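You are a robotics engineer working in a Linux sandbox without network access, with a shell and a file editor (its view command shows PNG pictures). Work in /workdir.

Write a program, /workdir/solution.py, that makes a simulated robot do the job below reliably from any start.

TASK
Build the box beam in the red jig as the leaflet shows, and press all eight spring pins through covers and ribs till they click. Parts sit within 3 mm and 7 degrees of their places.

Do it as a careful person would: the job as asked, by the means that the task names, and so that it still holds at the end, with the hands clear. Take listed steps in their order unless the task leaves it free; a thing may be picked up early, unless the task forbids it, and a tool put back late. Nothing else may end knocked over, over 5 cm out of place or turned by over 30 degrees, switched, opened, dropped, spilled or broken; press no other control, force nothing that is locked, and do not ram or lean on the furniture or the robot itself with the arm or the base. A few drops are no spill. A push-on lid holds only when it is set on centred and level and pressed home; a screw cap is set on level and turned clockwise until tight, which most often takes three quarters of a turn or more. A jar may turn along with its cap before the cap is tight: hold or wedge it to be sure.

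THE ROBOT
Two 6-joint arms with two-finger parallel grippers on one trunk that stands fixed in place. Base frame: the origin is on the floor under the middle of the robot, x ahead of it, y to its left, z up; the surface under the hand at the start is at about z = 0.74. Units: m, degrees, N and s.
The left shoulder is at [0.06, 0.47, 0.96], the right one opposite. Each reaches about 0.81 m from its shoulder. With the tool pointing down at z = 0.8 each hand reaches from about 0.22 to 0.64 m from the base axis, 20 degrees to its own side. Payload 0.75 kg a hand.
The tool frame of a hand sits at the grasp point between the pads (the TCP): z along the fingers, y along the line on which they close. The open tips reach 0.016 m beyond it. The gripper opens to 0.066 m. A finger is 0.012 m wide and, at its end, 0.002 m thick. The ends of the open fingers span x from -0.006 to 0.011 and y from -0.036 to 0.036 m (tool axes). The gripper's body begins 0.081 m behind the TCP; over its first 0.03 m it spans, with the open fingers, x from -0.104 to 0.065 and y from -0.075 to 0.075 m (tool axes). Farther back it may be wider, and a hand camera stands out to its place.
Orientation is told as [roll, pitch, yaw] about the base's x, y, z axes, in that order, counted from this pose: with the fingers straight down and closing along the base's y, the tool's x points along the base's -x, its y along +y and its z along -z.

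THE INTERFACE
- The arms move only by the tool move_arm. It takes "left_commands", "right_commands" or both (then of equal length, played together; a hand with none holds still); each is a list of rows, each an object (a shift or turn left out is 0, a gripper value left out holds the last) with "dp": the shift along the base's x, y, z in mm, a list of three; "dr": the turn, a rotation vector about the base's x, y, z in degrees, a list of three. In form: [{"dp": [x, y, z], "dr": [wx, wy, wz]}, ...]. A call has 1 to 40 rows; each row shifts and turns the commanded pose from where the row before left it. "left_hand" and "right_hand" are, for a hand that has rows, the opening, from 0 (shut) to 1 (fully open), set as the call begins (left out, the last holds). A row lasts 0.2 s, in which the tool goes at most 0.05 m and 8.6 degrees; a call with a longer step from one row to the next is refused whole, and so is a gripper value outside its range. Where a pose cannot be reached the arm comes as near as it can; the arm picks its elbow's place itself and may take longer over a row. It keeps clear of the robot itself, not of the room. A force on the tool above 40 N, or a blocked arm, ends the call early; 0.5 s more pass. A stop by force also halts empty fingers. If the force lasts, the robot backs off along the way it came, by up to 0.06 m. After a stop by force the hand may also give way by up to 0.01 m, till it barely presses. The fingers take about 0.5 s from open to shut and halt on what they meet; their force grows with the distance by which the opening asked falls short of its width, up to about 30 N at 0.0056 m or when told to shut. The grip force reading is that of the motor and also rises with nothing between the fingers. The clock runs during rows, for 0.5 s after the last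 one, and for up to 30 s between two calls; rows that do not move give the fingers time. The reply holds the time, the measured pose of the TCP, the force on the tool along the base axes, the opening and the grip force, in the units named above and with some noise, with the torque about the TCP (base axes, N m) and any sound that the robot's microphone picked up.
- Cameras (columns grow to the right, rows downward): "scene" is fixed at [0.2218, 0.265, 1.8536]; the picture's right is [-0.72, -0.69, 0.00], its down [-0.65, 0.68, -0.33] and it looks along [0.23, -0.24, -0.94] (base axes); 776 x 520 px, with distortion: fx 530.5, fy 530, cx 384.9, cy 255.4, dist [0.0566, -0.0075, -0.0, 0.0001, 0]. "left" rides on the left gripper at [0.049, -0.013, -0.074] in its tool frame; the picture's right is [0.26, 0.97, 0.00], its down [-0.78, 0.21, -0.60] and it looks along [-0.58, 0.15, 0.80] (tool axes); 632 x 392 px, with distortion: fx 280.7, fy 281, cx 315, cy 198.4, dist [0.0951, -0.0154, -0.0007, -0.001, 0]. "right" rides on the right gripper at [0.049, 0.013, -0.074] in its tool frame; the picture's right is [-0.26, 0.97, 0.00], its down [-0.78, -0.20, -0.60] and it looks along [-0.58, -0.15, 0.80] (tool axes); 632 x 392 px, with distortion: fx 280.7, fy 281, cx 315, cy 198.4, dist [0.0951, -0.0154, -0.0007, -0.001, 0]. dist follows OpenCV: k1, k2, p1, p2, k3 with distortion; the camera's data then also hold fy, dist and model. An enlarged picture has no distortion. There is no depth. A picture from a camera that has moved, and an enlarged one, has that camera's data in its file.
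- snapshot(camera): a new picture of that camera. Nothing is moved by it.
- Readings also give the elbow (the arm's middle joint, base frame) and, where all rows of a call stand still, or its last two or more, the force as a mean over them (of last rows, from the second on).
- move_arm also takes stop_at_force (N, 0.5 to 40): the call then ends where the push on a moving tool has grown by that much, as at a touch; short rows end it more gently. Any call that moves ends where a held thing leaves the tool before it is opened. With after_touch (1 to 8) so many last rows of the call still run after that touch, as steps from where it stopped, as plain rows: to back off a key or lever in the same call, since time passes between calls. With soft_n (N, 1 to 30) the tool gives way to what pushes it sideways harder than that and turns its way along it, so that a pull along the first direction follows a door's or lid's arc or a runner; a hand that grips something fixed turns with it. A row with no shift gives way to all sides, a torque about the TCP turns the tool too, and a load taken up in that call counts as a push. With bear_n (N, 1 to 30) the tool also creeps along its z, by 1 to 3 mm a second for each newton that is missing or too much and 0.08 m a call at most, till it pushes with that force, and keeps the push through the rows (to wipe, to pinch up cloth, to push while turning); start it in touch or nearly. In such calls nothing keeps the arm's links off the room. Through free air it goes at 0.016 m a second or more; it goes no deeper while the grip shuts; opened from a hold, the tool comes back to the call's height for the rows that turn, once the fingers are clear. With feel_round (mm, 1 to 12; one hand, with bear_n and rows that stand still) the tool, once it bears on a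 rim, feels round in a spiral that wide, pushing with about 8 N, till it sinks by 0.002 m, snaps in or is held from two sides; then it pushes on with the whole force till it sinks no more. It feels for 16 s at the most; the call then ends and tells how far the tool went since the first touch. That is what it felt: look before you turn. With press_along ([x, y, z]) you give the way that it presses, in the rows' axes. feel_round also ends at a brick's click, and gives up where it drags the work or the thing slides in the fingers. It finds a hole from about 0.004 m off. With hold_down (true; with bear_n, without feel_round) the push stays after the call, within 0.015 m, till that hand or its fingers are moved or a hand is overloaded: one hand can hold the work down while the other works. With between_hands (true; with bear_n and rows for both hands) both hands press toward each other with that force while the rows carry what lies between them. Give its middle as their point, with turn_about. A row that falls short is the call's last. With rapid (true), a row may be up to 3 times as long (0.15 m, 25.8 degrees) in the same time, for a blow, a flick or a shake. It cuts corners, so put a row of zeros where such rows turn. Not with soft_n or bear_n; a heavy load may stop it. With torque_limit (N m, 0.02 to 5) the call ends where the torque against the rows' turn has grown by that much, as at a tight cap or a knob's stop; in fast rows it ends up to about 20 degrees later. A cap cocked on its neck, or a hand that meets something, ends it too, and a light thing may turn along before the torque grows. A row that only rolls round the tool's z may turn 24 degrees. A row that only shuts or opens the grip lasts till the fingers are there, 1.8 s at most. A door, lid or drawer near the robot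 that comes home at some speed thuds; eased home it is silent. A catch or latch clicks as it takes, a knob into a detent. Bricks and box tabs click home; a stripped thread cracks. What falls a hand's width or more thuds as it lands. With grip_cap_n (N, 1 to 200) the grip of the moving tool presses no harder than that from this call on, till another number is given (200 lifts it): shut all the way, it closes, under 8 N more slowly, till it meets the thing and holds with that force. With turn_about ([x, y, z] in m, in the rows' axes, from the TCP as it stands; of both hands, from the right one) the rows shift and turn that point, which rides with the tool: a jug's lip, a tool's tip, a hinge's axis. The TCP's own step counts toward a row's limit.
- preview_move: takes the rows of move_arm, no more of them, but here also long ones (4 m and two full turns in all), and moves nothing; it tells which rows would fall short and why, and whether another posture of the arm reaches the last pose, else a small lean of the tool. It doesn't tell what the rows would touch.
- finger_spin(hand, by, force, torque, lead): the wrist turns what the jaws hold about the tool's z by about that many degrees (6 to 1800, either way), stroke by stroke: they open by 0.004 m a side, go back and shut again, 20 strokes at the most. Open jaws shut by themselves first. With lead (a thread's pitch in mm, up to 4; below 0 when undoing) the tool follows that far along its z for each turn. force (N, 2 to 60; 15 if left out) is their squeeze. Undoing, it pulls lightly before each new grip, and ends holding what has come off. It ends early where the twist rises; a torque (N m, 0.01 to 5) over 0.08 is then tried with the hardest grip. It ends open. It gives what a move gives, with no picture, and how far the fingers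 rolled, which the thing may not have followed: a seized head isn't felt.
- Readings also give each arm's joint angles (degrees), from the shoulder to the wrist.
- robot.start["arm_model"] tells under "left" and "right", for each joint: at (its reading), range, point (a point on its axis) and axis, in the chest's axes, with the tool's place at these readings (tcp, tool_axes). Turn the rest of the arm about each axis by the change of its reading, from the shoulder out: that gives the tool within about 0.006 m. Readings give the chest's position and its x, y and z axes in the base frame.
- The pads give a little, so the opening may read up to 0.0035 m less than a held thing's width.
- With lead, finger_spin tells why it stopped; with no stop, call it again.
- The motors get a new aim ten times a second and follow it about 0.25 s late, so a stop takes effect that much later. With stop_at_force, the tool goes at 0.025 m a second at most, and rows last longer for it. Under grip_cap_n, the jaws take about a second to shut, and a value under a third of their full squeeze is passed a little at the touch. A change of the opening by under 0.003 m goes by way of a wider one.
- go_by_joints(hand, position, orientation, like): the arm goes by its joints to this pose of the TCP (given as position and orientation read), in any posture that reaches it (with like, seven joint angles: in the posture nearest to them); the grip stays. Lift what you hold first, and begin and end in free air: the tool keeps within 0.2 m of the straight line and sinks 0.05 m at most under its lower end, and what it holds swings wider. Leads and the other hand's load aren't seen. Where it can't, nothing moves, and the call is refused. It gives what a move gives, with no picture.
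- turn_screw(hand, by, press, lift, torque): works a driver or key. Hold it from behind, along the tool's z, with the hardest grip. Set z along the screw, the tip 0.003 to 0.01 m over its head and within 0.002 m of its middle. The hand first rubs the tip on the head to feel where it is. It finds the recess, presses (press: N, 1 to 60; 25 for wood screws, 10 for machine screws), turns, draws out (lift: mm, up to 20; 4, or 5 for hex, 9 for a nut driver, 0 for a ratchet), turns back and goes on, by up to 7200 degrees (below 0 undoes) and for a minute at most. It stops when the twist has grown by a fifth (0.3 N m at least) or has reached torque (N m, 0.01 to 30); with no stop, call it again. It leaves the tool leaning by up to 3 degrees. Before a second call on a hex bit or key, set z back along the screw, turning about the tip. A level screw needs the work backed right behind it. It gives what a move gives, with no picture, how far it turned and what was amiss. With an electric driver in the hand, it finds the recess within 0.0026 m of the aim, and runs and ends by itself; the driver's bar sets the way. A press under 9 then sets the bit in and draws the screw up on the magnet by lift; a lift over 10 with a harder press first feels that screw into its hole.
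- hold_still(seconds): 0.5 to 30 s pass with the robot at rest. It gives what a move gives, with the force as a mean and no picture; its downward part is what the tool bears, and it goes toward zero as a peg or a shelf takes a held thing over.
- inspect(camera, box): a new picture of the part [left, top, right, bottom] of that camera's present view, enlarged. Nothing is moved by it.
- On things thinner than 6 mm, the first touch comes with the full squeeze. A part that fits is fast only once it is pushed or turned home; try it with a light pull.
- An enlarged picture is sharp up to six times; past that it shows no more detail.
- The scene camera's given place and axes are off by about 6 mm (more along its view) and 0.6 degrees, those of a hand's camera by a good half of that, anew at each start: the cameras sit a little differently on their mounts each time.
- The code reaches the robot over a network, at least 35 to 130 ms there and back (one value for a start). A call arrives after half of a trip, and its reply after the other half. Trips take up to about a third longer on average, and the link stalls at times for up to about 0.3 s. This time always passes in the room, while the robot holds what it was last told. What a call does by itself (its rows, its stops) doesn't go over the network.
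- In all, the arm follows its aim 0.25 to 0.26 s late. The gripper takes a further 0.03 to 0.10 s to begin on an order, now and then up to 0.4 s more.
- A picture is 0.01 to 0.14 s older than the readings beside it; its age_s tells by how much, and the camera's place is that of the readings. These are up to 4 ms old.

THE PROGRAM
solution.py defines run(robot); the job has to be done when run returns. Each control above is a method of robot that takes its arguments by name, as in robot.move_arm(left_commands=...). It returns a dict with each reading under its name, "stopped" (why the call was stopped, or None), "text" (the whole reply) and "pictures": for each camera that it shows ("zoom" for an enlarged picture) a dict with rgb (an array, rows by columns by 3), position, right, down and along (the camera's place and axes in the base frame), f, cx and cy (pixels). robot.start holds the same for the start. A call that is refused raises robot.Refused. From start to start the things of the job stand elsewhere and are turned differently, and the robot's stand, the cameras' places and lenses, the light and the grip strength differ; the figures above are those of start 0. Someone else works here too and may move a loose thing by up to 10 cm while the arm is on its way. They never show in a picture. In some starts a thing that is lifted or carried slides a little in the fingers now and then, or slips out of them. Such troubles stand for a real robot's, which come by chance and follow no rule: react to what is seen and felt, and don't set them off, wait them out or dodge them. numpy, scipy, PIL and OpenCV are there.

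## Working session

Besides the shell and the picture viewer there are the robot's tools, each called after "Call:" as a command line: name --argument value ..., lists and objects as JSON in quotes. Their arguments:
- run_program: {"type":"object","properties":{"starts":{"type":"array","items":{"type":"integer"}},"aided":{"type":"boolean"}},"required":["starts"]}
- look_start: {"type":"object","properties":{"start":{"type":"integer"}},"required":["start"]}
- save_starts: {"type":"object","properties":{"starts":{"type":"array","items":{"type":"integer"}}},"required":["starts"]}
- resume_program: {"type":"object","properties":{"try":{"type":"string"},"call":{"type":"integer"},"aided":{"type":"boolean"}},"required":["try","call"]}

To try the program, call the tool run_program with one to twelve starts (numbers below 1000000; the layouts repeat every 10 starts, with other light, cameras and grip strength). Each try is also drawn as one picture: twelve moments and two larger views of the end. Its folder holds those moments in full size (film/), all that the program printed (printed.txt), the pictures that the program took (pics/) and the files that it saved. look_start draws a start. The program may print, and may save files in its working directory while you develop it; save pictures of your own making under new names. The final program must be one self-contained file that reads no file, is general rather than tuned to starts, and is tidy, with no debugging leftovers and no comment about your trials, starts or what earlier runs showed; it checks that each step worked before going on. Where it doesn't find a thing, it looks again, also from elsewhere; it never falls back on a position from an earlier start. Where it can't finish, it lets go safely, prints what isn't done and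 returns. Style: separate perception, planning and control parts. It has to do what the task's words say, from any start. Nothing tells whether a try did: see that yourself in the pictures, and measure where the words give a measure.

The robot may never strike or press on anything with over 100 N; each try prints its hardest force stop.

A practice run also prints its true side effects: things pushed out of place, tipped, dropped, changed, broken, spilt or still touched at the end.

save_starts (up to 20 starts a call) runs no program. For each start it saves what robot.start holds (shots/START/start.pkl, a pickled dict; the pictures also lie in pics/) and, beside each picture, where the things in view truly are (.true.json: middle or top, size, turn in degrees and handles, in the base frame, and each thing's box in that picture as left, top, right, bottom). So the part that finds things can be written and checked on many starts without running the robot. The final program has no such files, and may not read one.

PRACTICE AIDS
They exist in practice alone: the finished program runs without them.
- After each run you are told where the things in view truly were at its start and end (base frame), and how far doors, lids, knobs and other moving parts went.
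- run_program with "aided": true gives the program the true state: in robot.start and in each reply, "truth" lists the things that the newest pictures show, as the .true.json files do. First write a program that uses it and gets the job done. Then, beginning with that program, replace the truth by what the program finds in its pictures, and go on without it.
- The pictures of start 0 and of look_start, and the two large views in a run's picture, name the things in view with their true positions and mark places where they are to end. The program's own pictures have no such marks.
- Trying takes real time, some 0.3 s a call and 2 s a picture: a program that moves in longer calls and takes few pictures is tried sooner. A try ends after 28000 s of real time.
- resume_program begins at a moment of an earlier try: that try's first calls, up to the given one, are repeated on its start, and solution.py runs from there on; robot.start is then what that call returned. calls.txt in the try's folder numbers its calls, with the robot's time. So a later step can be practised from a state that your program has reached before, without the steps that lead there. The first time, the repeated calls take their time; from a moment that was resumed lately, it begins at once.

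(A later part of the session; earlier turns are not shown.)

```bash
cd /workdir && cat src/a_geometry.py src/b_shapes.py
```

```text
"""Builds the box beam in the red jig: channel, ribs, baffles, covers and spring pins.

Lengths are millimetres and angles degrees unless a name says otherwise. A pose is a 4 x 4 matrix.
The file has four parts: geometry, perception, planning and control; the job itself comes last.
"""
import functools
import itertools

import cv2
import numpy as np
from scipy.spatial import ConvexHull
from scipy.spatial.transform import Rotation

cv2.setNumThreads(1)

# ======================================================================================
# GEOMETRY: poses and the shapes of the things
# ======================================================================================

X, Y, Z = np.eye(3)
TABLE = 740.0
POINTING_DOWN = np.diag([-1.0, 1.0, -1.0])


def unit(v):
    return np.asarray(v, float) / max(np.linalg.norm(v), 1e-12)


def turn(vector):
    """Rotation matrix of a rotation vector in degrees."""
    return cv2.Rodrigues(np.radians(np.asarray(vector, float)))[0]


def turn_of(rotation):
    return Rotation.from_matrix(rotation[:3, :3]).as_rotvec(degrees=True)


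def pose(place=(0, 0, 0), rotation=None):
    out = np.eye(4)
    out[:3, 3] = place
    if rotation is not None:
        out[:3, :3] = rotation
    return out


def level_pose(place, yaw):
    return pose(place, turn(yaw * Z))


def inverse(a):
    return pose(-a[:3, :3].T @ a[:3, 3], a[:3, :3].T)


def carry(a, points):
    return np.asarray(points, float) @ a[:3, :3].T + a[:3, 3]


def shifted(a, by):
    return pose(a[:3, 3] + by, a[:3, :3])


def nudged(a, step):
    """Pose a, shifted by step[:3] and turned about its own origin by step[3:], both in outer axes."""
    return pose(a[:3, 3] + step[:3], turn(step[3:]) @ a[:3, :3])


def gap(a, b):
    """The step that nudges pose a onto pose b."""
    return np.r_[b[:3, 3] - a[:3, 3], turn_of(b[:3, :3] @ a[:3, :3].T)]


def yaw_of(a):
    return np.degrees(np.arctan2(a[1, 0], a[0, 0]))


def angle_between(u, v):
    return np.degrees(np.arccos(np.clip(unit(u) @ unit(v), -1, 1)))


class Shape:
    """A rigid thing: the edges that a camera can see, and convex solids that hide and collide."""

    def __init__(self):
        self.edges = np.zeros((0, 2, 3))
        self.solids = []
        self._planes = self._ridges = None

    @staticmethod
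    def lift(outline, axis, at):
        return np.insert(np.asarray(outline, float), axis, at, axis=1)

    def line(self, points, closed=False):
        points = np.asarray(points, float)
        pairs = np.stack([points, np.roll(points, -1, 0)], 1)
        self.edges = np.concatenate([self.edges, pairs if closed else pairs[:-1]])

    def solid(self, outline, axis, low, high):
        self.solids.append(np.vstack([self.lift(outline, axis, low), self.lift(outline, axis, high)]))

    def prism(self, outline, axis, low, high, convex=True):
        """The outline, drawn in the two other axes, pulled along the given axis."""
        near, far = self.lift(outline, axis, low), self.lift(outline, axis, high)
        self.line(near, True)
        self.line(far, True)
        self.edges = np.concatenate([self.edges, np.stack([near, far], 1)])
        if convex:
            self.solid(outline, axis, low, high)

    def ring(self, middle, radius, axis, at):
        angles = np.arange(16) * np.pi / 8
        self.line(self.lift(np.asarray(middle) + radius * np.c_[np.cos(angles), np.sin(angles)], axis, at), True)

    def planes(self):
        """For each solid the planes of its faces, padded to one length: (solids, faces, 4)."""
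        if self._planes is None:
            faces = [np.unique(ConvexHull(s).equations.round(5), axis=0) for s in self.solids]
            most = max(len(f) for f in faces)
            self._planes = np.array([np.vstack([f, f[:1].repeat(most - len(f), 0)]) for f in faces], np.float32)
        return self._planes

    def corners(self):
        return np.vstack(self.solids)

    def ridges(self):
        """Points along the edges of the solids."""
        if self._ridges is None:
            points = []
            for solid in self.solids:
                hull = ConvexHull(solid)
                for face, others, plane in zip(hull.simplices, hull.neighbors, hull.equations):
                    for k in np.flatnonzero(hull.equations[others, :3] @ plane[:3] < 0.999):
                        a, b = solid[np.sort(np.delete(face, k))]
                        length = np.linalg.norm(b - a)
                        points.append(np.linspace(a, b, int(length / (2.5 if length < 190 else 6)) + 2))
            points = np.vstack(points)
            self._ridges = points[np.unique(np.rint(points / 1.2), axis=0, return_index=True)[1]]
        return self._ridges

    def edges_from(self, eye):
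        return self.edges

    def heights(self, at, places):
        """How high the solids reach over places on the table, given the shape's pose."""
        planes = self.planes().astype(float)
        normals = planes[..., :3] @ at[:3, :3].T
        level = normals[..., :2] @ (places - at[:2, 3]).T + planes[..., 3:]
        crossing = -level / np.where(np.abs(normals[..., 2:]) < 1e-4, 1e-4, normals[..., 2:])
        tops = np.where(normals[..., 2:] > -1e-4, crossing, np.inf).min(1)
        bottoms = np.where(normals[..., 2:] <= -1e-4, crossing, -np.inf).max(1)
        return np.where(tops > bottoms, tops + at[2, 3], TABLE).max(0)

    def hides(self, points, eye, margin):
        """Which points lie behind the solids, grown by margin, as seen from eye (all in own axes)."""
        planes = self.planes()
        at_point = planes[..., :3] @ points.T.astype(np.float32) + (planes[..., 3:] - np.float32(margin))
        at_eye = planes[..., :3] @ eye.astype(np.float32)[:, None] + (planes[..., 3:] - np.float32(margin))
        slope = at_point - at_eye
        crossing = at_point / np.where(np.abs(slope) < 1e-6, np.float32(-1e-6), slope)
        enter = np.where(slope >= 1e-6, crossing, 0).max(1)
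        leave = np.where(slope < 1e-6, crossing, 1).min(1)
        return (np.maximum(enter, 0) < np.minimum(leave, 1)).any(0)


class TurnedShape(Shape):
    """A thing turned about its z axis from a profile of (height, radius); its outline moves with the eye."""

    def __init__(self, profile, rims):
        super().__init__()
        self.profile = np.array(profile, float)
        angles = np.arange(12) * np.pi / 6
        circle = np.c_[np.cos(angles), np.sin(angles)]
        for low, high in zip(self.profile, self.profile[1:]):
            if high[0] > low[0]:
                self.solids.append(np.vstack([self.lift(circle * r, 2, z) for z, r in (low, high)]))
        for height, radius in self.profile[list(rims)]:
            self.ring((0, 0), radius, 2, height)

    def edges_from(self, eye):
        reach, bearing = np.hypot(eye[0], eye[1]), np.arctan2(eye[1], eye[0])
        sides = []
        for (z0, r0), (z1, r1) in zip(self.profile, self.profile[1:]):
            if z1 > z0:
                cosine = (r0 + (r1 - r0) / (z1 - z0) * (eye[2] - z0)) / max(reach, 1e-6)
                for sign in (1, -1):
                    a = bearing + sign * np.arccos(np.clip(cosine, -1, 1))
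                    sides.append([[r0 * np.cos(a), r0 * np.sin(a), z0], [r1 * np.cos(a), r1 * np.sin(a), z1]])
        return np.concatenate([self.edges, sides])


def joined(parts):
    """One shape made of several, each a (shape, pose)."""
    whole = Shape()
    whole.edges = np.concatenate([carry(at, shape.edges) for shape, at in parts])
    whole.solids = [carry(at, solid) for shape, at in parts for solid in shape.solids]
    return whole


def rectangle(u0, u1, v0, v1):
    return [(u0, v0), (u1, v0), (u1, v1), (u0, v1)]


def mirrored(half):
    """A whole outline from its half with positive first coordinates."""
    return list(half) + [(-u, v) for u, v in reversed(half)]


def box_shape(low, high):
    shape = Shape()
    shape.prism(rectangle(low[0], high[0], low[1], high[1]), 2, low[2], high[2])
    return shape



RIB_NOTCHES, BAFFLE_NOTCHES = (-103, -25, 25, 103), (-128, 0, 128)
COVER_HOLES = [(x, y) for x in (-30, 30) for y in (-16.5, 16.5)]
RACK_SLOTS = [pose((x, 0, 6)) for x in (-40, 0, 40)]
PIN_SHOULDER, PIN_LENGTH = 12.8, 45.0


def channel_shape():
    shape, crest = Shape(), [(-135, 46)]
    for n in sorted(RIB_NOTCHES + BAFFLE_NOTCHES):
        crest += [(n - 3.4, 46), (n - 1.4, 43), (n - 1.4, 31), (n + 1.4, 31), (n + 1.4, 43), (n + 3.4, 46)]
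    crest += [(135, 46)]
    teeth = [(-135, 31), (-135, 43)] + crest + [(135, 43), (135, 31)]
    for side in (1, -1):
        for y, foot in ((27, 0), (25, 2)):
            shape.line(shape.lift([(-135, foot)] + crest + [(135, foot)], 1, side * y), True)
            shape.line([(side * 135, -y, foot), (side * 135, y, foot)])
        for x, z in crest:
            shape.line([(x, side * 27, z), (x, side * 25, z)])
        shape.solid(rectangle(-135, 135, 0, 31), 1, side * 27, side * 25)
        for first in range(0, len(teeth), 6):
            shape.solid(teeth[first:first + 6], 1, side * 27, side * 25)
    shape.solid(rectangle(-135, 135, -27, 27), 2, 0, 2)
    return shape


def web_shape(back, front, height):
    """The plate with two ears that ribs and baffles have in common."""
    shape, lower = Shape(), [(22.5, 0), (24.6, 2.6), (24.6, 29.5)]
    shape.prism(mirrored(lower + [(30, 29.5), (30, height)]), 0, back, front, convex=False)
    shape.solid(mirrored(lower), 0, back, front)
    shape.solid(rectangle(-30, 30, 29.5, height), 0, back, front)
    for x in (back, front):
        shape.ring((0, 18), 8.1, 0, x)
    return shape


def rib_shape():
    shape = web_shape(-9, -7, 38)
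    shape.prism(rectangle(-7, 9, -24.55, 24.55), 2, 36, 38)
    shape.prism(rectangle(-7, 9, -22.5, 22.5), 2, 0, 1.6)
    for y in (-16.5, 16.5):
        shape.ring((1, y), 2.6, 2, 38)
    return shape


def baffle_shape():
    shape = web_shape(-1, 1, 66)
    for x in (-1, 1):
        shape.ring((0, 57), 3.35, 0, x)
    return shape


def cover_shape():
    shape = Shape()
    shape.prism(mirrored([(5.5, 15), (5.5, 0), (24.5, 0), (24.5, 2), (7.5, 2), (7.5, 17)]), 0, -62.5, 62.5, convex=False)
    shape.solid(rectangle(-7.5, 7.5, 15, 17), 0, -62.5, 62.5)
    for side in (1, -1):
        shape.solid(rectangle(side * 5.5, side * 24.5, 0, 2), 0, -62.5, 62.5)
        shape.solid(rectangle(side * 5.5, side * 7.5, 0, 17), 0, -62.5, 62.5)
    for hole in COVER_HOLES:
        shape.ring(hole, 2.85, 2, 2)
    return shape


def pin_shape():
    return TurnedShape([(0, 0.7), (3.8, 2.1), (PIN_SHOULDER, 2.1), (PIN_SHOULDER, 6), (35.4, 6), (35.4, 7), (38.5, 7),
                        (38.5, 3.5), (PIN_LENGTH, 3.5)], rims=[0, 2, 3, 5, 6, 7, 8])


def jig_shape():
    shape = box_shape((-164.7, -54.75, 0.3), (164.7, 54.75, 9.1))
    shape.line(shape.lift(rectangle(-45.4, 45.4, 35.7, 50.2), 2, 10.1), True)
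    for end in (1, -1):
        shape.prism([(end * x, z) for x, z in ((135.6, 10), (149, 10), (149, 22.25), (138.45, 22.25), (135.6, 17.4))],
                    1, -26.95, 26.95)
        for side in (1, -1):
            shape.prism([(side * y, z) for y, z in ((27.55, 10), (43, 10), (43, 22.25), (30.4, 22.25), (27.55, 17.4))],
                        0, end * 105.1, end * 125)
            shape.ring((end * 155, side * 45), 3.5, 2, 10.2)
    return shape


def stand_shape(half_length, half_width, height, bolt, holes=()):
    """A plain block bolted to the table: the baffles' rack, or the pins' stand."""
    shape = box_shape((-half_length, -half_width, 0), (half_length, half_width, height))
    for signs in itertools.product((1, -1), repeat=2):
        shape.ring(np.multiply(signs, bolt), 3.4, 2, height + 0.5)
        for hole in holes:
            shape.ring(np.multiply(signs, hole), 2.6, 2, height)
    return shape


def fingers_shape(width):
    """The fingers as their own camera sees them, in the tool's frame."""
    shape, half = Shape(), width / 2 - 0.1
    for side in (1, -1):
        tip = np.array([(7.5, half, 16), (7.5, half + 1.5, 16), (-2.5, half + 1.5, 16), (-2.5, half, 16)]) * [1, side, 1]
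        root = np.array([(18, half + 3.7, -34), (18.5, half + 20.6, -34),
                         (-19, half + 20.6, -34), (-19, half + 4.5, -34)]) * [1, side, 1]
        shape.line(tip, True)
        for a, b in zip(tip, root):
            shape.line([a, a + 0.8 * (b - a)])
        shape.solids.append(np.vstack([tip, root]))
        shape.solids.append(np.vstack([root, [(x, side * (half + y), -64) for x in (-27, 27) for y in (5, 25)],
                                       [(27, side * (half + y), -45) for y in (5, 22)]]))
    return shape


def leaflet_shape():
    """The leaflet's stand, from the middle of its lower edge; it leans back along x."""
    shape = Shape()
    shape.line([(152, -211, 264), (0, -211, 0), (0, 211, 0), (152, 211, 264)])
    shape.solid([(0, 0), (152, 264), (190, 0)], 1, -211, 211)
    return shape


class Kind:
    """A sort of thing. Its rests are the ways it can lie on the table, its twins the turns that leave it alike."""

    def __init__(self, name, shape, colour, count=1, weight=0.0, rests=(np.eye(4),), two_fold=True):
        self.name, self.shape, self.colour, self.count, self.weight = name, shape, colour, count, weight
        self.twins = [np.eye(4)] + [level_pose((0, 0, 0), 180)] * two_fold
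        self.rests = []
        for rest in rests:
            corners = carry(rest, shape.corners())
            self.rests.append(shifted(rest, -np.r_[(corners.min(0) + corners.max(0))[:2] / 2, corners[:, 2].min()]))
        self.centre = (shape.corners().min(0) + shape.corners().max(0)) / 2

    def middle(self, at):
        return carry(at, self.centre)

    def tidy(self, at):
        """A pin looks alike however it is rolled; it is given the roll that keeps its y axis level."""
        if not isinstance(self.shape, TurnedShape) or abs(at[2, 2]) > 0.98:
            return at
        level = unit(np.cross(Z, at[:3, 2]))
        return pose(at[:3, 3], np.c_[np.cross(level, at[:3, 2]), level, at[:3, 2]])

    def overlap(self, one, other):
        """Whether two poses are too near each other to belong to two things."""
        return np.linalg.norm(self.middle(one) - self.middle(other)) < 0.8 * np.ptp(self.shape.corners(), axis=0).min() + 1


def tipped(axis, *angles):
    return [pose(rotation=turn(angle * axis)) for angle in angles]


JIG = Kind("jig", jig_shape(), "red", 1, two_fold=False)
LEAFLET = Kind("leaflet", leaflet_shape(), "white", 1, two_fold=False)
RACK = Kind("rack", stand_shape(65.2, 20.2, 21.3, (56, 12)), "plain", 1)
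PIN_STAND = Kind("pin stand", stand_shape(78, 40.2, 16, (75, 37), [(18, 20), (54, 20)]), "white", 1)
CHANNEL = Kind("channel", channel_shape(), "plain", 1, 5.8)
RIB = Kind("rib", rib_shape(), "gold", 4, 0.5, tipped(Y, 0, -90, 90, 180), two_fold=False)
BAFFLE = Kind("baffle", baffle_shape(), "black", 3, 0.5, tipped(Y, 90))
FULL_RACK = Kind("full rack", joined([(RACK.shape, np.eye(4))] + [(BAFFLE.shape, slot) for slot in RACK_SLOTS]), "plain", 1)
COVER = Kind("cover", cover_shape(), "blue", 2, 1.5, tipped(X, 0, 180, 138.6))
PIN = Kind("pin", pin_shape(), "orange", 8, 0.2, tipped(Y, 87.5), two_fold=False)
```

```bash
cd /workdir && cat src/c1_fitting.py src/c2_survey.py
```

```text
# ======================================================================================
# PERCEPTION: pictures, and shapes fitted to their edges
# ======================================================================================


class View:
    """A picture without distortion, with its camera's pose (x right, y down, z along the view)."""

    DIRECTIONS = 8

    def __init__(self, picture, camera=None):
        self.f, self.middle = picture["f"], np.array([picture["cx"], picture["cy"]])
        self.rgb = picture["rgb"]
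        if "dist" in picture:
            lens = np.array([[self.f, 0, picture["cx"]], [0, picture["fy"], picture["cy"]], [0, 0, 1]])
            plain = np.array([[self.f, 0, picture["cx"]], [0, self.f, picture["cy"]], [0, 0, 1]])
            maps = cv2.initUndistortRectifyMap(lens, np.array(picture["dist"]), None, plain,
                                               self.rgb.shape[1::-1], cv2.CV_32FC1)
            self.rgb = cv2.remap(self.rgb, *maps, cv2.INTER_LINEAR, borderMode=cv2.BORDER_REPLICATE)
        self.size = np.array(self.rgb.shape[1::-1])
        self.camera = told_camera(picture) if camera is None else camera
        self.screens, self.seen = [], np.ones(self.size[::-1], bool)
        self._slopes, self._maps = None, {}

    def lens(self):
        return np.array([[self.f, 0, self.middle[0]], [0, self.f, self.middle[1]], [0, 0, 1]])

    def round_about(self, shape, at, margin):
        """The part of the picture that shows a shape, with a margin in pixels."""
        pixels = self.project(carry(at, shape.corners()))
        low = np.clip(pixels.min(0) - margin, 0, self.size - 32).astype(int)
        high = np.clip(pixels.max(0) + margin, low + 32, self.size).astype(int)
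        part = View({"f": self.f, "cx": self.middle[0] - low[0], "cy": self.middle[1] - low[1],
                     "rgb": self.rgb[low[1]:high[1], low[0]:high[0]]}, self.camera)
        part.screens = self.screens
        return part

    def project(self, points):
        local = carry(inverse(self.camera), points)
        return self.middle + self.f * local[..., :2] / np.maximum(local[..., 2:], 1.0)

    def shows(self, pixels, border=3):
        return ((pixels > border) & (pixels < self.size - 1 - border)).all(-1)

    def on_level(self, pixels, height):
        """Where the rays of these pixels meet a level plane."""
        flat = (np.asarray(pixels, float) - self.middle) / self.f
        rays = np.concatenate([flat, np.ones_like(flat[..., :1])], -1) @ self.camera[:3, :3].T
        return self.camera[:3, 3] + rays * (height - self.camera[2, 3]) / np.minimum(rays[..., 2:], -1e-3)

    def hidden(self, points, screens, margin):
        """Which points lie behind one of the screens, each a (shape, pose)."""
        out = np.zeros(len(points), bool)
        for shape, at in screens:
            back = inverse(at)
            rest = np.flatnonzero(~out)
            out[rest] = shape.hides(carry(back, points[rest]), carry(back, self.camera[:3, 3]), margin)
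        return out

    def slopes(self):
        """Slopes of the colours' logarithms along columns and rows, in units of the picture's grain."""
        if self._slopes is None:
            level = cv2.GaussianBlur(np.log(self.rgb.astype(np.float32) + 30), (0, 0), 0.8)
            pair = [cv2.Sobel(level, -1, 1, 0) / 8, cv2.Sobel(level, -1, 0, 1) / 8]
            grain = np.median(np.sqrt((pair[0][::3, ::3] ** 2 + pair[1][::3, ::3] ** 2).sum(-1)))
            self._slopes = [s / max(4 * float(grain), 0.02) for s in pair]
        return self._slopes

    def edge_maps(self, shrink):
        """For each direction, how much of an edge lies near each cell of shrink x shrink pixels."""
        if shrink not in self._maps:
            gx, gy = self.slopes()
            xx, xy, yy = (cv2.transform(a, np.ones((1, 3), np.float32)) for a in (gx * gx, gx * gy, gy * gy))
            strength = np.sqrt(xx + yy)
            strength = np.maximum(strength - 0.3, 0) / (strength + 1)
            bins = np.rint(np.arctan2(2 * xy, xx - yy) / (2 * np.pi) * self.DIRECTIONS).astype(int) % self.DIRECTIONS
            cell = np.ones((shrink, shrink), np.uint8)
            maps = [cv2.dilate(strength * (bins == k), cell)[shrink // 2::shrink, shrink // 2::shrink]
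                    for k in range(self.DIRECTIONS)]
            maps = [np.maximum(maps[k], 0.6 * np.maximum(maps[k - 1], maps[(k + 1) % self.DIRECTIONS]))
                    for k in range(self.DIRECTIONS)]
            self._maps[shrink] = np.array([cv2.GaussianBlur(np.pad(m, 1), (0, 0), 0.7) for m in maps])
        return self._maps[shrink]


def told_camera(picture):
    axes = np.column_stack([picture["right"], picture["down"], picture["along"]])
    return pose(1000 * np.asarray(picture["position"]), Rotation.from_matrix(axes).as_matrix())


class Trace:
    """Points on those edges of a shape that one view sees when the shape has about the given pose."""

    def __init__(self, view, shape, at, screens=(), count=350):
        self.view = view
        edges = shape.edges_from(carry(inverse(at), view.camera[:3, 3]))
        ends = carry(at, edges)
        depth = np.maximum(((ends - view.camera[:3, 3]) @ view.camera[:3, 2]).mean(1), 30)
        pixels = view.project(ends)
        length = np.minimum(np.linalg.norm(pixels[:, 1] - pixels[:, 0], axis=1),
                            np.linalg.norm(edges[:, 1] - edges[:, 0], axis=1) * view.f / depth * 1.5)
        spacing = np.clip(length.sum() / (4 * count), 3.0, 9.0)
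        many = np.where(length > 0.8, np.ceil(length / spacing), 0).astype(int)
        edge = np.repeat(np.arange(len(edges)), many)
        part = (np.arange(len(edge)) - np.repeat(np.cumsum(many) - many, many) + 0.5) / many[edge]
        along = edges[edge, 1] - edges[edge, 0]
        points = edges[edge, 0] + part[:, None] * along
        world = carry(at, points)
        keep = np.flatnonzero(view.shows(view.project(world)) & ((world - view.camera[:3, 3]) @ view.camera[:3, 2] > 20))
        keep = keep[~view.hidden(world[keep], view.screens, 1.0)]
        keep = keep[~view.hidden(world[keep], [(shape, at)], -0.12)]
        keep = keep[~view.hidden(world[keep], screens, -0.12)]
        self.points, self.along = points[keep], along[keep] / np.linalg.norm(along[keep], axis=1, keepdims=True)
        self.weight = (length / np.maximum(many, 1) / spacing)[edge[keep]]
        self.weight /= np.maximum(self._overlaps(at, spacing) @ self.weight, 1)

    def _overlaps(self, at, spacing):
        """How far each two points stand for the same piece of line in the picture."""
        pixels, normal = (a.astype(np.float32) for a in self.linearise(at)[:2])
        across, along = (np.abs(way @ pixels.T - (way * pixels).sum(1)[:, None]) for way in (normal, normal[:, ::-1] * [1, -1]))
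        return np.maximum(1 - along / spacing, 0) * (across < 1.5) * (np.abs(normal @ normal.T) > 0.9)

    def linearise(self, at):
        """Pixels, edge normals, and the pixels' change with a nudge of the pose."""
        camera = self.view.camera
        arm = self.points @ at[:3, :3].T
        local = (arm + at[:3, 3] - camera[:3, 3]) @ camera[:3, :3]
        flat = local[:, :2] / local[:, 2:]
        by_shift = (camera[:3, :2].T[None] - flat[:, :, None] * camera[:3, 2]) * (self.view.f / local[:, 2, None, None])
        by_turn = np.cross(arm[:, None], by_shift) * (np.pi / 180)
        tangent = np.einsum("nij,nj->ni", by_shift, self.along @ at[:3, :3].T)
        normal = tangent[:, ::-1] * [1, -1] / np.maximum(np.linalg.norm(tangent, axis=1, keepdims=True), 1e-9)
        return self.view.middle + self.view.f * flat, normal, np.concatenate([by_shift, by_turn], 2)

    def match(self, pixels, normal, reach):
        """For each point the offset along its normal to the likeliest edge within reach, and its strength."""
        half = int(np.ceil(2 * reach)) + 1
        offsets = np.arange(-half, half + 1, dtype=np.float32)
        probes = (pixels[:, None] + offsets[:, None] * normal[:, None]).astype(np.float32)
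        gx, gy = (cv2.remap(s, probes, None, cv2.INTER_LINEAR) for s in self.view.slopes())
        nx, ny = (normal[:, k, None, None].astype(np.float32) for k in (0, 1))
        across = np.sqrt(((gx * nx + gy * ny) ** 2).sum(-1))
        clean = np.maximum(across - 1.5 * np.sqrt(((gy * nx - gx * ny) ** 2).sum(-1)), 0)[:, 1:-1]
        before, here, after = across[:, :-2], across[:, 1:-1], across[:, 2:]
        strength = np.where((here >= before) & (here > after), clean / (clean + 1), 0)
        best = (strength * np.exp(-0.5 * (offsets[1:-1] / reach) ** 2)).argmax(1)
        pick = (np.arange(len(best)), best)
        bend = np.minimum(before[pick] - 2 * here[pick] + after[pick], -1e-6)
        return offsets[1:-1][best] + np.clip(0.5 * (before[pick] - after[pick]) / bend, -0.5, 0.5), strength[pick]


class Fit:
    """A fitted pose, its covariance, and the share of its edges (0 to 1) that the pictures bear out.

    Its firmness is that share for the direction of shift that is borne out least.
    """

    def __init__(self, at, spread, support=0.0, firmness=0.0, points=0):
        self.at, self.spread, self.support, self.firmness, self.points = at, spread, support, firmness, points
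        self.merit = (2 * support + firmness) / 3

    def holds(self):
        return self.support > 0.4 and self.firmness > 0.3


def doubt(shift, turns, axes=None, lever=(0, 0, 0)):
    """Covariance of a nudge from standard deviations along and about some axes. The lever leads from pivot to origin."""
    both = np.kron(np.eye(2), np.eye(3) if axes is None else axes[:3, :3])
    both[:3, 3:] = np.cross(both[3:, 3:].T, lever).T * (np.pi / 180)
    return both @ np.diag(np.r_[np.broadcast_to(shift, 3), np.broadcast_to(turns, 3)] ** 2.0) @ both.T


def refine(traces, at, guess, spread, reaches):
    """Pulls the traced edges onto the pictures' edges, within ever smaller reaches (pixels)."""
    prior = np.linalg.inv(spread)
    for reach in reaches:
        normal_matrix, pull = prior.copy(), prior @ gap(at, guess)
        found, total = np.zeros((3, 3)), 0.5 * np.eye(3)
        for trace in traces:
            pixels, normal, change = trace.linearise(at)
            offset, strength = trace.match(pixels, normal, reach)
            rows = np.einsum("ni,nij->nj", normal, change)
            weight = trace.weight * strength / (1 + (offset / (0.7 * reach)) ** 2) * (0.25 / max(1.0, reach / 1.5))
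            normal_matrix += (rows.T * weight) @ rows
            pull += rows.T @ (weight * offset)
            shifts = rows[:, :3] / np.maximum(np.linalg.norm(rows[:, :3], axis=1, keepdims=True), 1e-9)
            found += (shifts.T * trace.weight * strength * np.exp(-0.5 * (offset / 1.2) ** 2)) @ shifts
            total += (shifts.T * trace.weight) @ shifts
        at = nudged(at, np.linalg.solve(normal_matrix, pull))
    support, spare = np.trace(found) / np.trace(total), 0.01 * np.trace(total) * np.eye(3)
    firmness = np.linalg.eigvals(np.linalg.solve(total + spare, found + support * (spare + 0.5 * np.eye(3)))).real.min()
    return Fit(at, np.linalg.inv(normal_matrix), support, firmness, np.trace(total))


def likely_nudges(traces, at, spread, many):
    """Searches the doubt round a pose from coarse to fine; gives the best distinct nudges."""
    random = np.random.default_rng(1)
    root = np.linalg.cholesky(spread)
    probes = []
    for trace in traces:
        pixels, normal, change = trace.linearise(at)
        some = random.permutation(len(pixels))[:220]
        bins = np.rint(np.arctan2(normal[some, 1], normal[some, 0]) / np.pi * View.DIRECTIONS).astype(int)
        probes.append((trace.view, pixels[some].astype(np.float32), bins % View.DIRECTIONS,
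                       (change[some] @ root).astype(np.float32), trace.weight[some] * len(pixels) / len(some)))
    moves = np.concatenate([p[3].reshape(-1, 6) for p in probes])
    gains, modes = np.linalg.eigh(2 * moves.T.astype(float) @ moves / len(moves))
    gains = np.sqrt(np.maximum(gains, 1e-9))

    def scores(draws, shrink):
        total = np.zeros(len(draws))
        for view, pixels, bins, change, weight in probes:
            maps = view.edge_maps(shrink)
            cells = (pixels[:, :, None] + change @ draws.T.astype(np.float32)) / shrink + 1
            column = np.clip(cells[:, 0], 0, maps.shape[2] - 1).astype(np.int32)
            row = np.clip(cells[:, 1], 0, maps.shape[1] - 1).astype(np.int32)
            total += weight @ maps.ravel()[(bins[:, None] * maps.shape[1] + row) * maps.shape[2] + column]
        return total / sum(p[4].sum() for p in probes) * (1 - 0.006 * (draws ** 2).sum(1))

    def distinct(draws, score, apart, most):
        places, chosen = draws @ modes * gains, []
        score = score.copy()
        while len(chosen) < most and score.max() > -1e8:
            chosen.append(score.argmax())
            score[np.linalg.norm(places - places[chosen[-1]], axis=1) < apart] = -1e9
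        return draws[chosen]

    shrink = next((s for s in (2, 4, 8) if np.prod(np.maximum(3 * gains / s, 1)) < 12000), 16)
    draws = np.vstack([np.zeros(6), 1.2 * random.standard_normal((4000, 6))])
    for _ in range(2):
        best = distinct(draws, scores(draws, shrink), 1.5 * shrink, 24)
        jitter = random.standard_normal((len(best), 50, 6)) * np.minimum(0.6 * shrink / gains, 0.6)
        draws = np.vstack([best, (best[:, None] + jitter @ modes.T).reshape(-1, 6)])
    while shrink > 2:
        shrink //= 2
        best = distinct(draws, scores(draws, shrink), 2.0 * shrink, 16)
        jitter = random.standard_normal((len(best), 70, 6)) * np.minimum(0.7 * shrink / gains, 0.5)
        draws = np.vstack([best, (best[:, None] + jitter @ modes.T).reshape(-1, 6)])
    return distinct(draws, scores(draws, shrink), 3.0, many) @ root.T


def fit_shape(views, shape, guess, spread, screens=(), tries=6):
    """The pose near the guess in which the shape's edges agree best with the views."""

    def traces_at(at):
        return [t for t in (Trace(view, shape, at, screens) for view in views) if len(t.points) >= 12]

    def merit(fit):
        away = gap(guess, fit.at)
        return fit.merit * (1 - 0.004 * away @ np.linalg.solve(spread, away))

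    traces = traces_at(guess)
    if not traces:
        return Fit(guess, spread)
    fits = [refine(traces, nudged(guess, step), guess, spread, (3, 2, 1.5, 1.2))
            for step in likely_nudges(traces, guess, spread, tries)]
    finals = []
    for fit in sorted(fits, key=merit, reverse=True)[:2]:
        traces = traces_at(fit.at)
        if traces:
            finals.append(refine(traces, fit.at, guess, spread, (2.5, 2, 1.5, 1.2, 1.0)))
    return max(finals, key=merit) if finals else Fit(guess, spread)


def top_view(views, low, high, grain):
    """Pictures from one viewpoint, joined into one that looks straight down on a patch of the table."""
    eye = views[0].camera[:3, 3]
    size = np.ceil((np.asarray(high) - low) / grain).astype(int)
    picture = {"f": (eye[2] - TABLE) / grain, "cx": (eye[0] - low[0]) / grain, "cy": (high[1] - eye[1]) / grain,
               "rgb": np.zeros((size[1], size[0], 3), np.uint8)}
    top = View(picture, pose(eye, np.diag([1.0, -1.0, -1.0])))
    top.seen = np.zeros(size[::-1], bool)
    for view in views:
        warp = view.lens() @ view.camera[:3, :3].T @ top.camera[:3, :3] @ np.linalg.inv(top.lens())
        inside = np.pad(np.ones(view.size[::-1] - 6, np.uint8), 3)
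        part, inside = (cv2.warpPerspective(image, warp, size, flags=way | cv2.WARP_INVERSE_MAP)
                        for image, way in ((view.rgb, cv2.INTER_CUBIC), (inside, cv2.INTER_NEAREST)))
        top.rgb[inside > 0] = part[inside > 0]
        top.seen |= inside > 0
    return top


def colour_masks(view):
    """Where the picture has each of the things' colours, once the table's colour is taken as grey."""
    rgb = cv2.GaussianBlur(view.rgb, (0, 0), 1.0).astype(np.float32)
    samples = rgb[::8, ::8][view.seen[::8, ::8]]
    dull = samples[(np.ptp(samples, axis=1) < 0.3 * samples.max(1)) & (samples.max(1) > 60)]
    table = np.median(dull if len(dull) > 50 else samples, axis=0)
    balanced = rgb * np.sqrt(table.mean() / table).astype(np.float32)
    hue, saturation, value = cv2.split(cv2.cvtColor(balanced, cv2.COLOR_RGB2HSV))
    value /= table.mean()
    masks = {
        "red": ((hue < 12) | (hue > 345)) & (saturation > 0.45) & (value > 0.5),
        "orange": (hue > 13) & (hue < 36) & (saturation > 0.5) & (value > 0.3),
        "gold": (hue > 38) & (hue < 70) & (saturation > np.where(value > 1.4, 0.08, 0.22)) & (value > 0.3),
        "blue": (hue > 200) & (hue < 235) & (saturation > 0.33) & (value > 0.4),
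        "white": (saturation < 0.2) & (value > 1.3),
        "black": (saturation < 0.4) & (value < 0.6),
    }
    ground = cv2.resize(cv2.medianBlur(cv2.resize((value * 80).clip(0, 255).astype(np.uint8), None, fx=0.06, fy=0.06), 21),
                        view.size) / np.float32(80)
    marked = (np.abs(value - ground) > 0.2) & (saturation < 0.3)
    masks["plain"] = cv2.morphologyEx(marked.astype(np.uint8), cv2.MORPH_CLOSE, np.ones((9, 9))) > 0
    masks["table"] = (np.abs(value - ground) < 0.2) & (np.abs(value - 1) < 0.4) & (saturation < 0.25)
    return {name: mask & view.seen for name, mask in masks.items()}


def silhouette(view, shape, at, size=None, origin=0, shrink=1):
    image = np.zeros(view.size[::-1] if size is None else size[::-1], np.uint8)
    for solid in shape.solids:
        corners = (view.project(carry(at, solid)) - origin) / shrink
        cv2.fillConvexPoly(image, cv2.convexHull(np.rint(8 * corners).clip(-1e6, 1e6).astype(np.int32)), 1, shift=3)
    return image


def outline_matches(view, mask, kind, pixel, reach, rests):
    """Resting poses near a pixel whose silhouettes cover the mask best, as (overlap, pose), the best first."""
    place = view.on_level(pixel, TABLE + 8) - 8 * Z
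    scale = view.f / np.linalg.norm(place - view.camera[:3, 3])
    radius = max(np.linalg.norm(carry(rest, kind.shape.corners()), axis=1).max() for rest in rests) * scale * 1.3
    shrink = max(1.0, radius / 50)
    half, spare = int(radius / shrink) + 4, int(reach * scale / shrink) + 1
    origin = view.project(place) - half * shrink
    warp = np.c_[shrink * np.eye(2), origin - spare * shrink]
    patch = cv2.warpAffine(mask.astype(np.uint8), warp, (2 * (half + spare),) * 2,
                           flags=cv2.INTER_NEAREST | cv2.WARP_INVERSE_MAP).astype(np.float32)
    matches = []
    for rest in rests:
        upright = len(kind.twins) > 1 and abs(rest[2, 2]) > 0.99
        for yaw in range(0, 180 if upright else 360, 6 if radius > 100 * scale else 12):
            at = level_pose(place, yaw) @ rest
            inside = silhouette(view, kind.shape, at, (2 * half, 2 * half), origin, shrink).astype(np.float32)
            rim = cv2.dilate(inside, np.ones((7, 7))) - inside
            _, overlap, _, best = cv2.minMaxLoc(cv2.matchTemplate(patch, inside - 0.7 * rim, cv2.TM_CCORR))
            moved = view.on_level(view.project(place) + (np.array(best) - spare) * shrink, TABLE)
            matches.append((overlap / max(inside.sum(), 1), shifted(at, moved - place)))
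    return sorted(matches, key=lambda match: -match[0])


def lay_pin(eye, at, things):
    """A pin seen in this pose from the eye, as it would lie on the table and on the jig or the beam under it."""
    along = np.array([0, 4, 9, PIN_SHOULDER, 18, 24, 30, 35.4, 38.5, PIN_LENGTH]) - 25
    radii = np.array([0.7, 2.1, 2.1, 6, 6, 6, 6, 7, 7, 3.5])
    middle, heading, slopes = carry(at, 25 * Z), unit(at[:3, 2] * [1, 1, 0]), np.radians(np.arange(-30, 31, 1.5))[:, None]
    for _ in range(2):
        places = middle[:2] + along[:, None] * heading[:2]
        ground = np.max([np.full(len(along), TABLE)] + [shape.heights(there, places) for shape, there in things], axis=0)
        ground = np.where(ground > ground.min() + 13, ground.min(), ground)
        heights = (ground + radii * np.cos(slopes) - along * np.sin(slopes)).max(1)
        middle = middle + (eye - middle) * (heights.min() - middle[2]) / (eye[2] - middle[2])
    axis = heading * np.cos(slopes[heights.argmin()]) + Z * np.sin(slopes[heights.argmin()])
    level = np.cross(Z, heading)
    return pose(middle - 25 * axis, np.c_[np.cross(level, axis), level, axis])


def resting_doubt(kind, at, shift, yaw):
    """Doubt about a thing on the table. A pin may lean on something, so its height and slope are less sure."""
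    if kind is not PIN:
        return doubt((shift, shift, 1.0), (0.5, 0.5, yaw))
    leaning = abs(PIN.middle(at)[2] - TABLE - 6.3) > 1.2
    return doubt((shift, shift, 1 + 2 * leaning), (2 + 6 * leaning, 2 + 6 * leaning, yaw), lever=-22 * at[:3, 2])


def best_resting_fit(view, mask, kind, pixel, reach, rests, screens):
    """The best fit of a thing that rests near a pixel, trying the poses whose silhouettes match; None if none does."""
    guesses, fits = [], []
    for overlap, guess in outline_matches(view, mask, kind, pixel, reach, rests):
        if overlap < 0.2 or len(guesses) >= 2 + 2 * (len(rests) > 1):
            break
        if all(np.linalg.norm(gap(guess, other)[3:]) > 25 for _, other in guesses):
            guesses.append((overlap, guess))
            if kind is PIN:
                guesses.append((overlap, guess @ pose((0, 0, 51), turn(180 * X))))
    for overlap, guess in guesses:
        guess = lay_pin(view.camera[:3, 3], guess, screens) if kind is PIN else guess
        part = view.round_about(kind.shape, guess, 25)
        fits.append(fit_shape([part], kind.shape, guess, resting_doubt(kind, guess, 4, 7), screens, 3))
        fits[-1].merit += 0.25 * overlap
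    return max(fits, key=lambda fit: fit.merit, default=None)


def find_resting(view, mask, kind, rests=None, screens=()):
    """All things of a kind that rest on the table where the mask shows their colour, as fits, the best first."""
    rests, mask, fits = rests or kind.rests, mask.copy(), []
    middle = view.on_level(view.size / 2, TABLE)
    area = silhouette(view, kind.shape, pose(middle) @ rests[0]).sum()
    scale = view.f / np.linalg.norm(middle - view.camera[:3, 3])
    for _ in range(3 * kind.count + 8):
        _, labels, stats, centres = cv2.connectedComponentsWithStats(mask.astype(np.uint8))
        sizes = stats[1:, cv2.CC_STAT_AREA] / area
        if not (sizes > 0.15).any():
            break
        blob = 1 + np.argmin(np.where(sizes > 0.15, np.abs(np.log(sizes)), np.inf))
        fit = best_resting_fit(view, mask, kind, centres[blob], min(stats[blob, 2:4].max() / scale / 2, 150), rests, screens)
        spent = labels == blob
        if fit and fit.support > 0.3:
            fits.append(fit)
            covered = cv2.dilate(silhouette(view, kind.shape, fit.at), np.ones((7, 7))) > 0
            spent = covered if (covered & spent).sum() > 0.05 * area else spent
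        mask &= ~spent
    fits.sort(key=lambda fit: -fit.merit)
    return [fit for k, fit in enumerate(fits) if not any(kind.overlap(fit.at, other.at) for other in fits[:k])]


def find_leaflet(view, masks):
    _, labels, stats, _ = cv2.connectedComponentsWithStats(masks["white"].astype(np.uint8))
    for blob in 1 + np.argsort(-stats[1:, cv2.CC_STAT_AREA])[:3]:
        places = view.on_level(np.argwhere(labels == blob)[::5, ::-1], TABLE)
        foot = places[places[:, 0] < places[:, 0].min() + 70]
        if np.ptp(foot[:, 1]) > 300 and foot[:, 0].min() > 500:
            guess = pose((foot[:, 0].min() + 10, (foot[:, 1].min() + foot[:, 1].max()) / 2, TABLE))
            return fit_shape([view], LEAFLET.shape, guess, doubt((12, 15, 1), (0.5, 2, 5))).at
    return None


def find_table_edge(view):
    """The x of the table's near edge in a top view: the farthest line that runs along most of the picture."""
    across = cv2.dilate(np.abs(view.slopes()[0]).max(2), np.ones((1, 13), np.uint8))
    rows = view.size[1]
    strength = np.percentile(across[rows // 5:-rows // 5], 30, axis=0)
    places = view.on_level(np.c_[np.arange(view.size[0]), np.full(view.size[0], rows / 2)], TABLE)[:, 0]
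    return max(places[(strength > 0.9) & (places < 380)], default=290.0)
```

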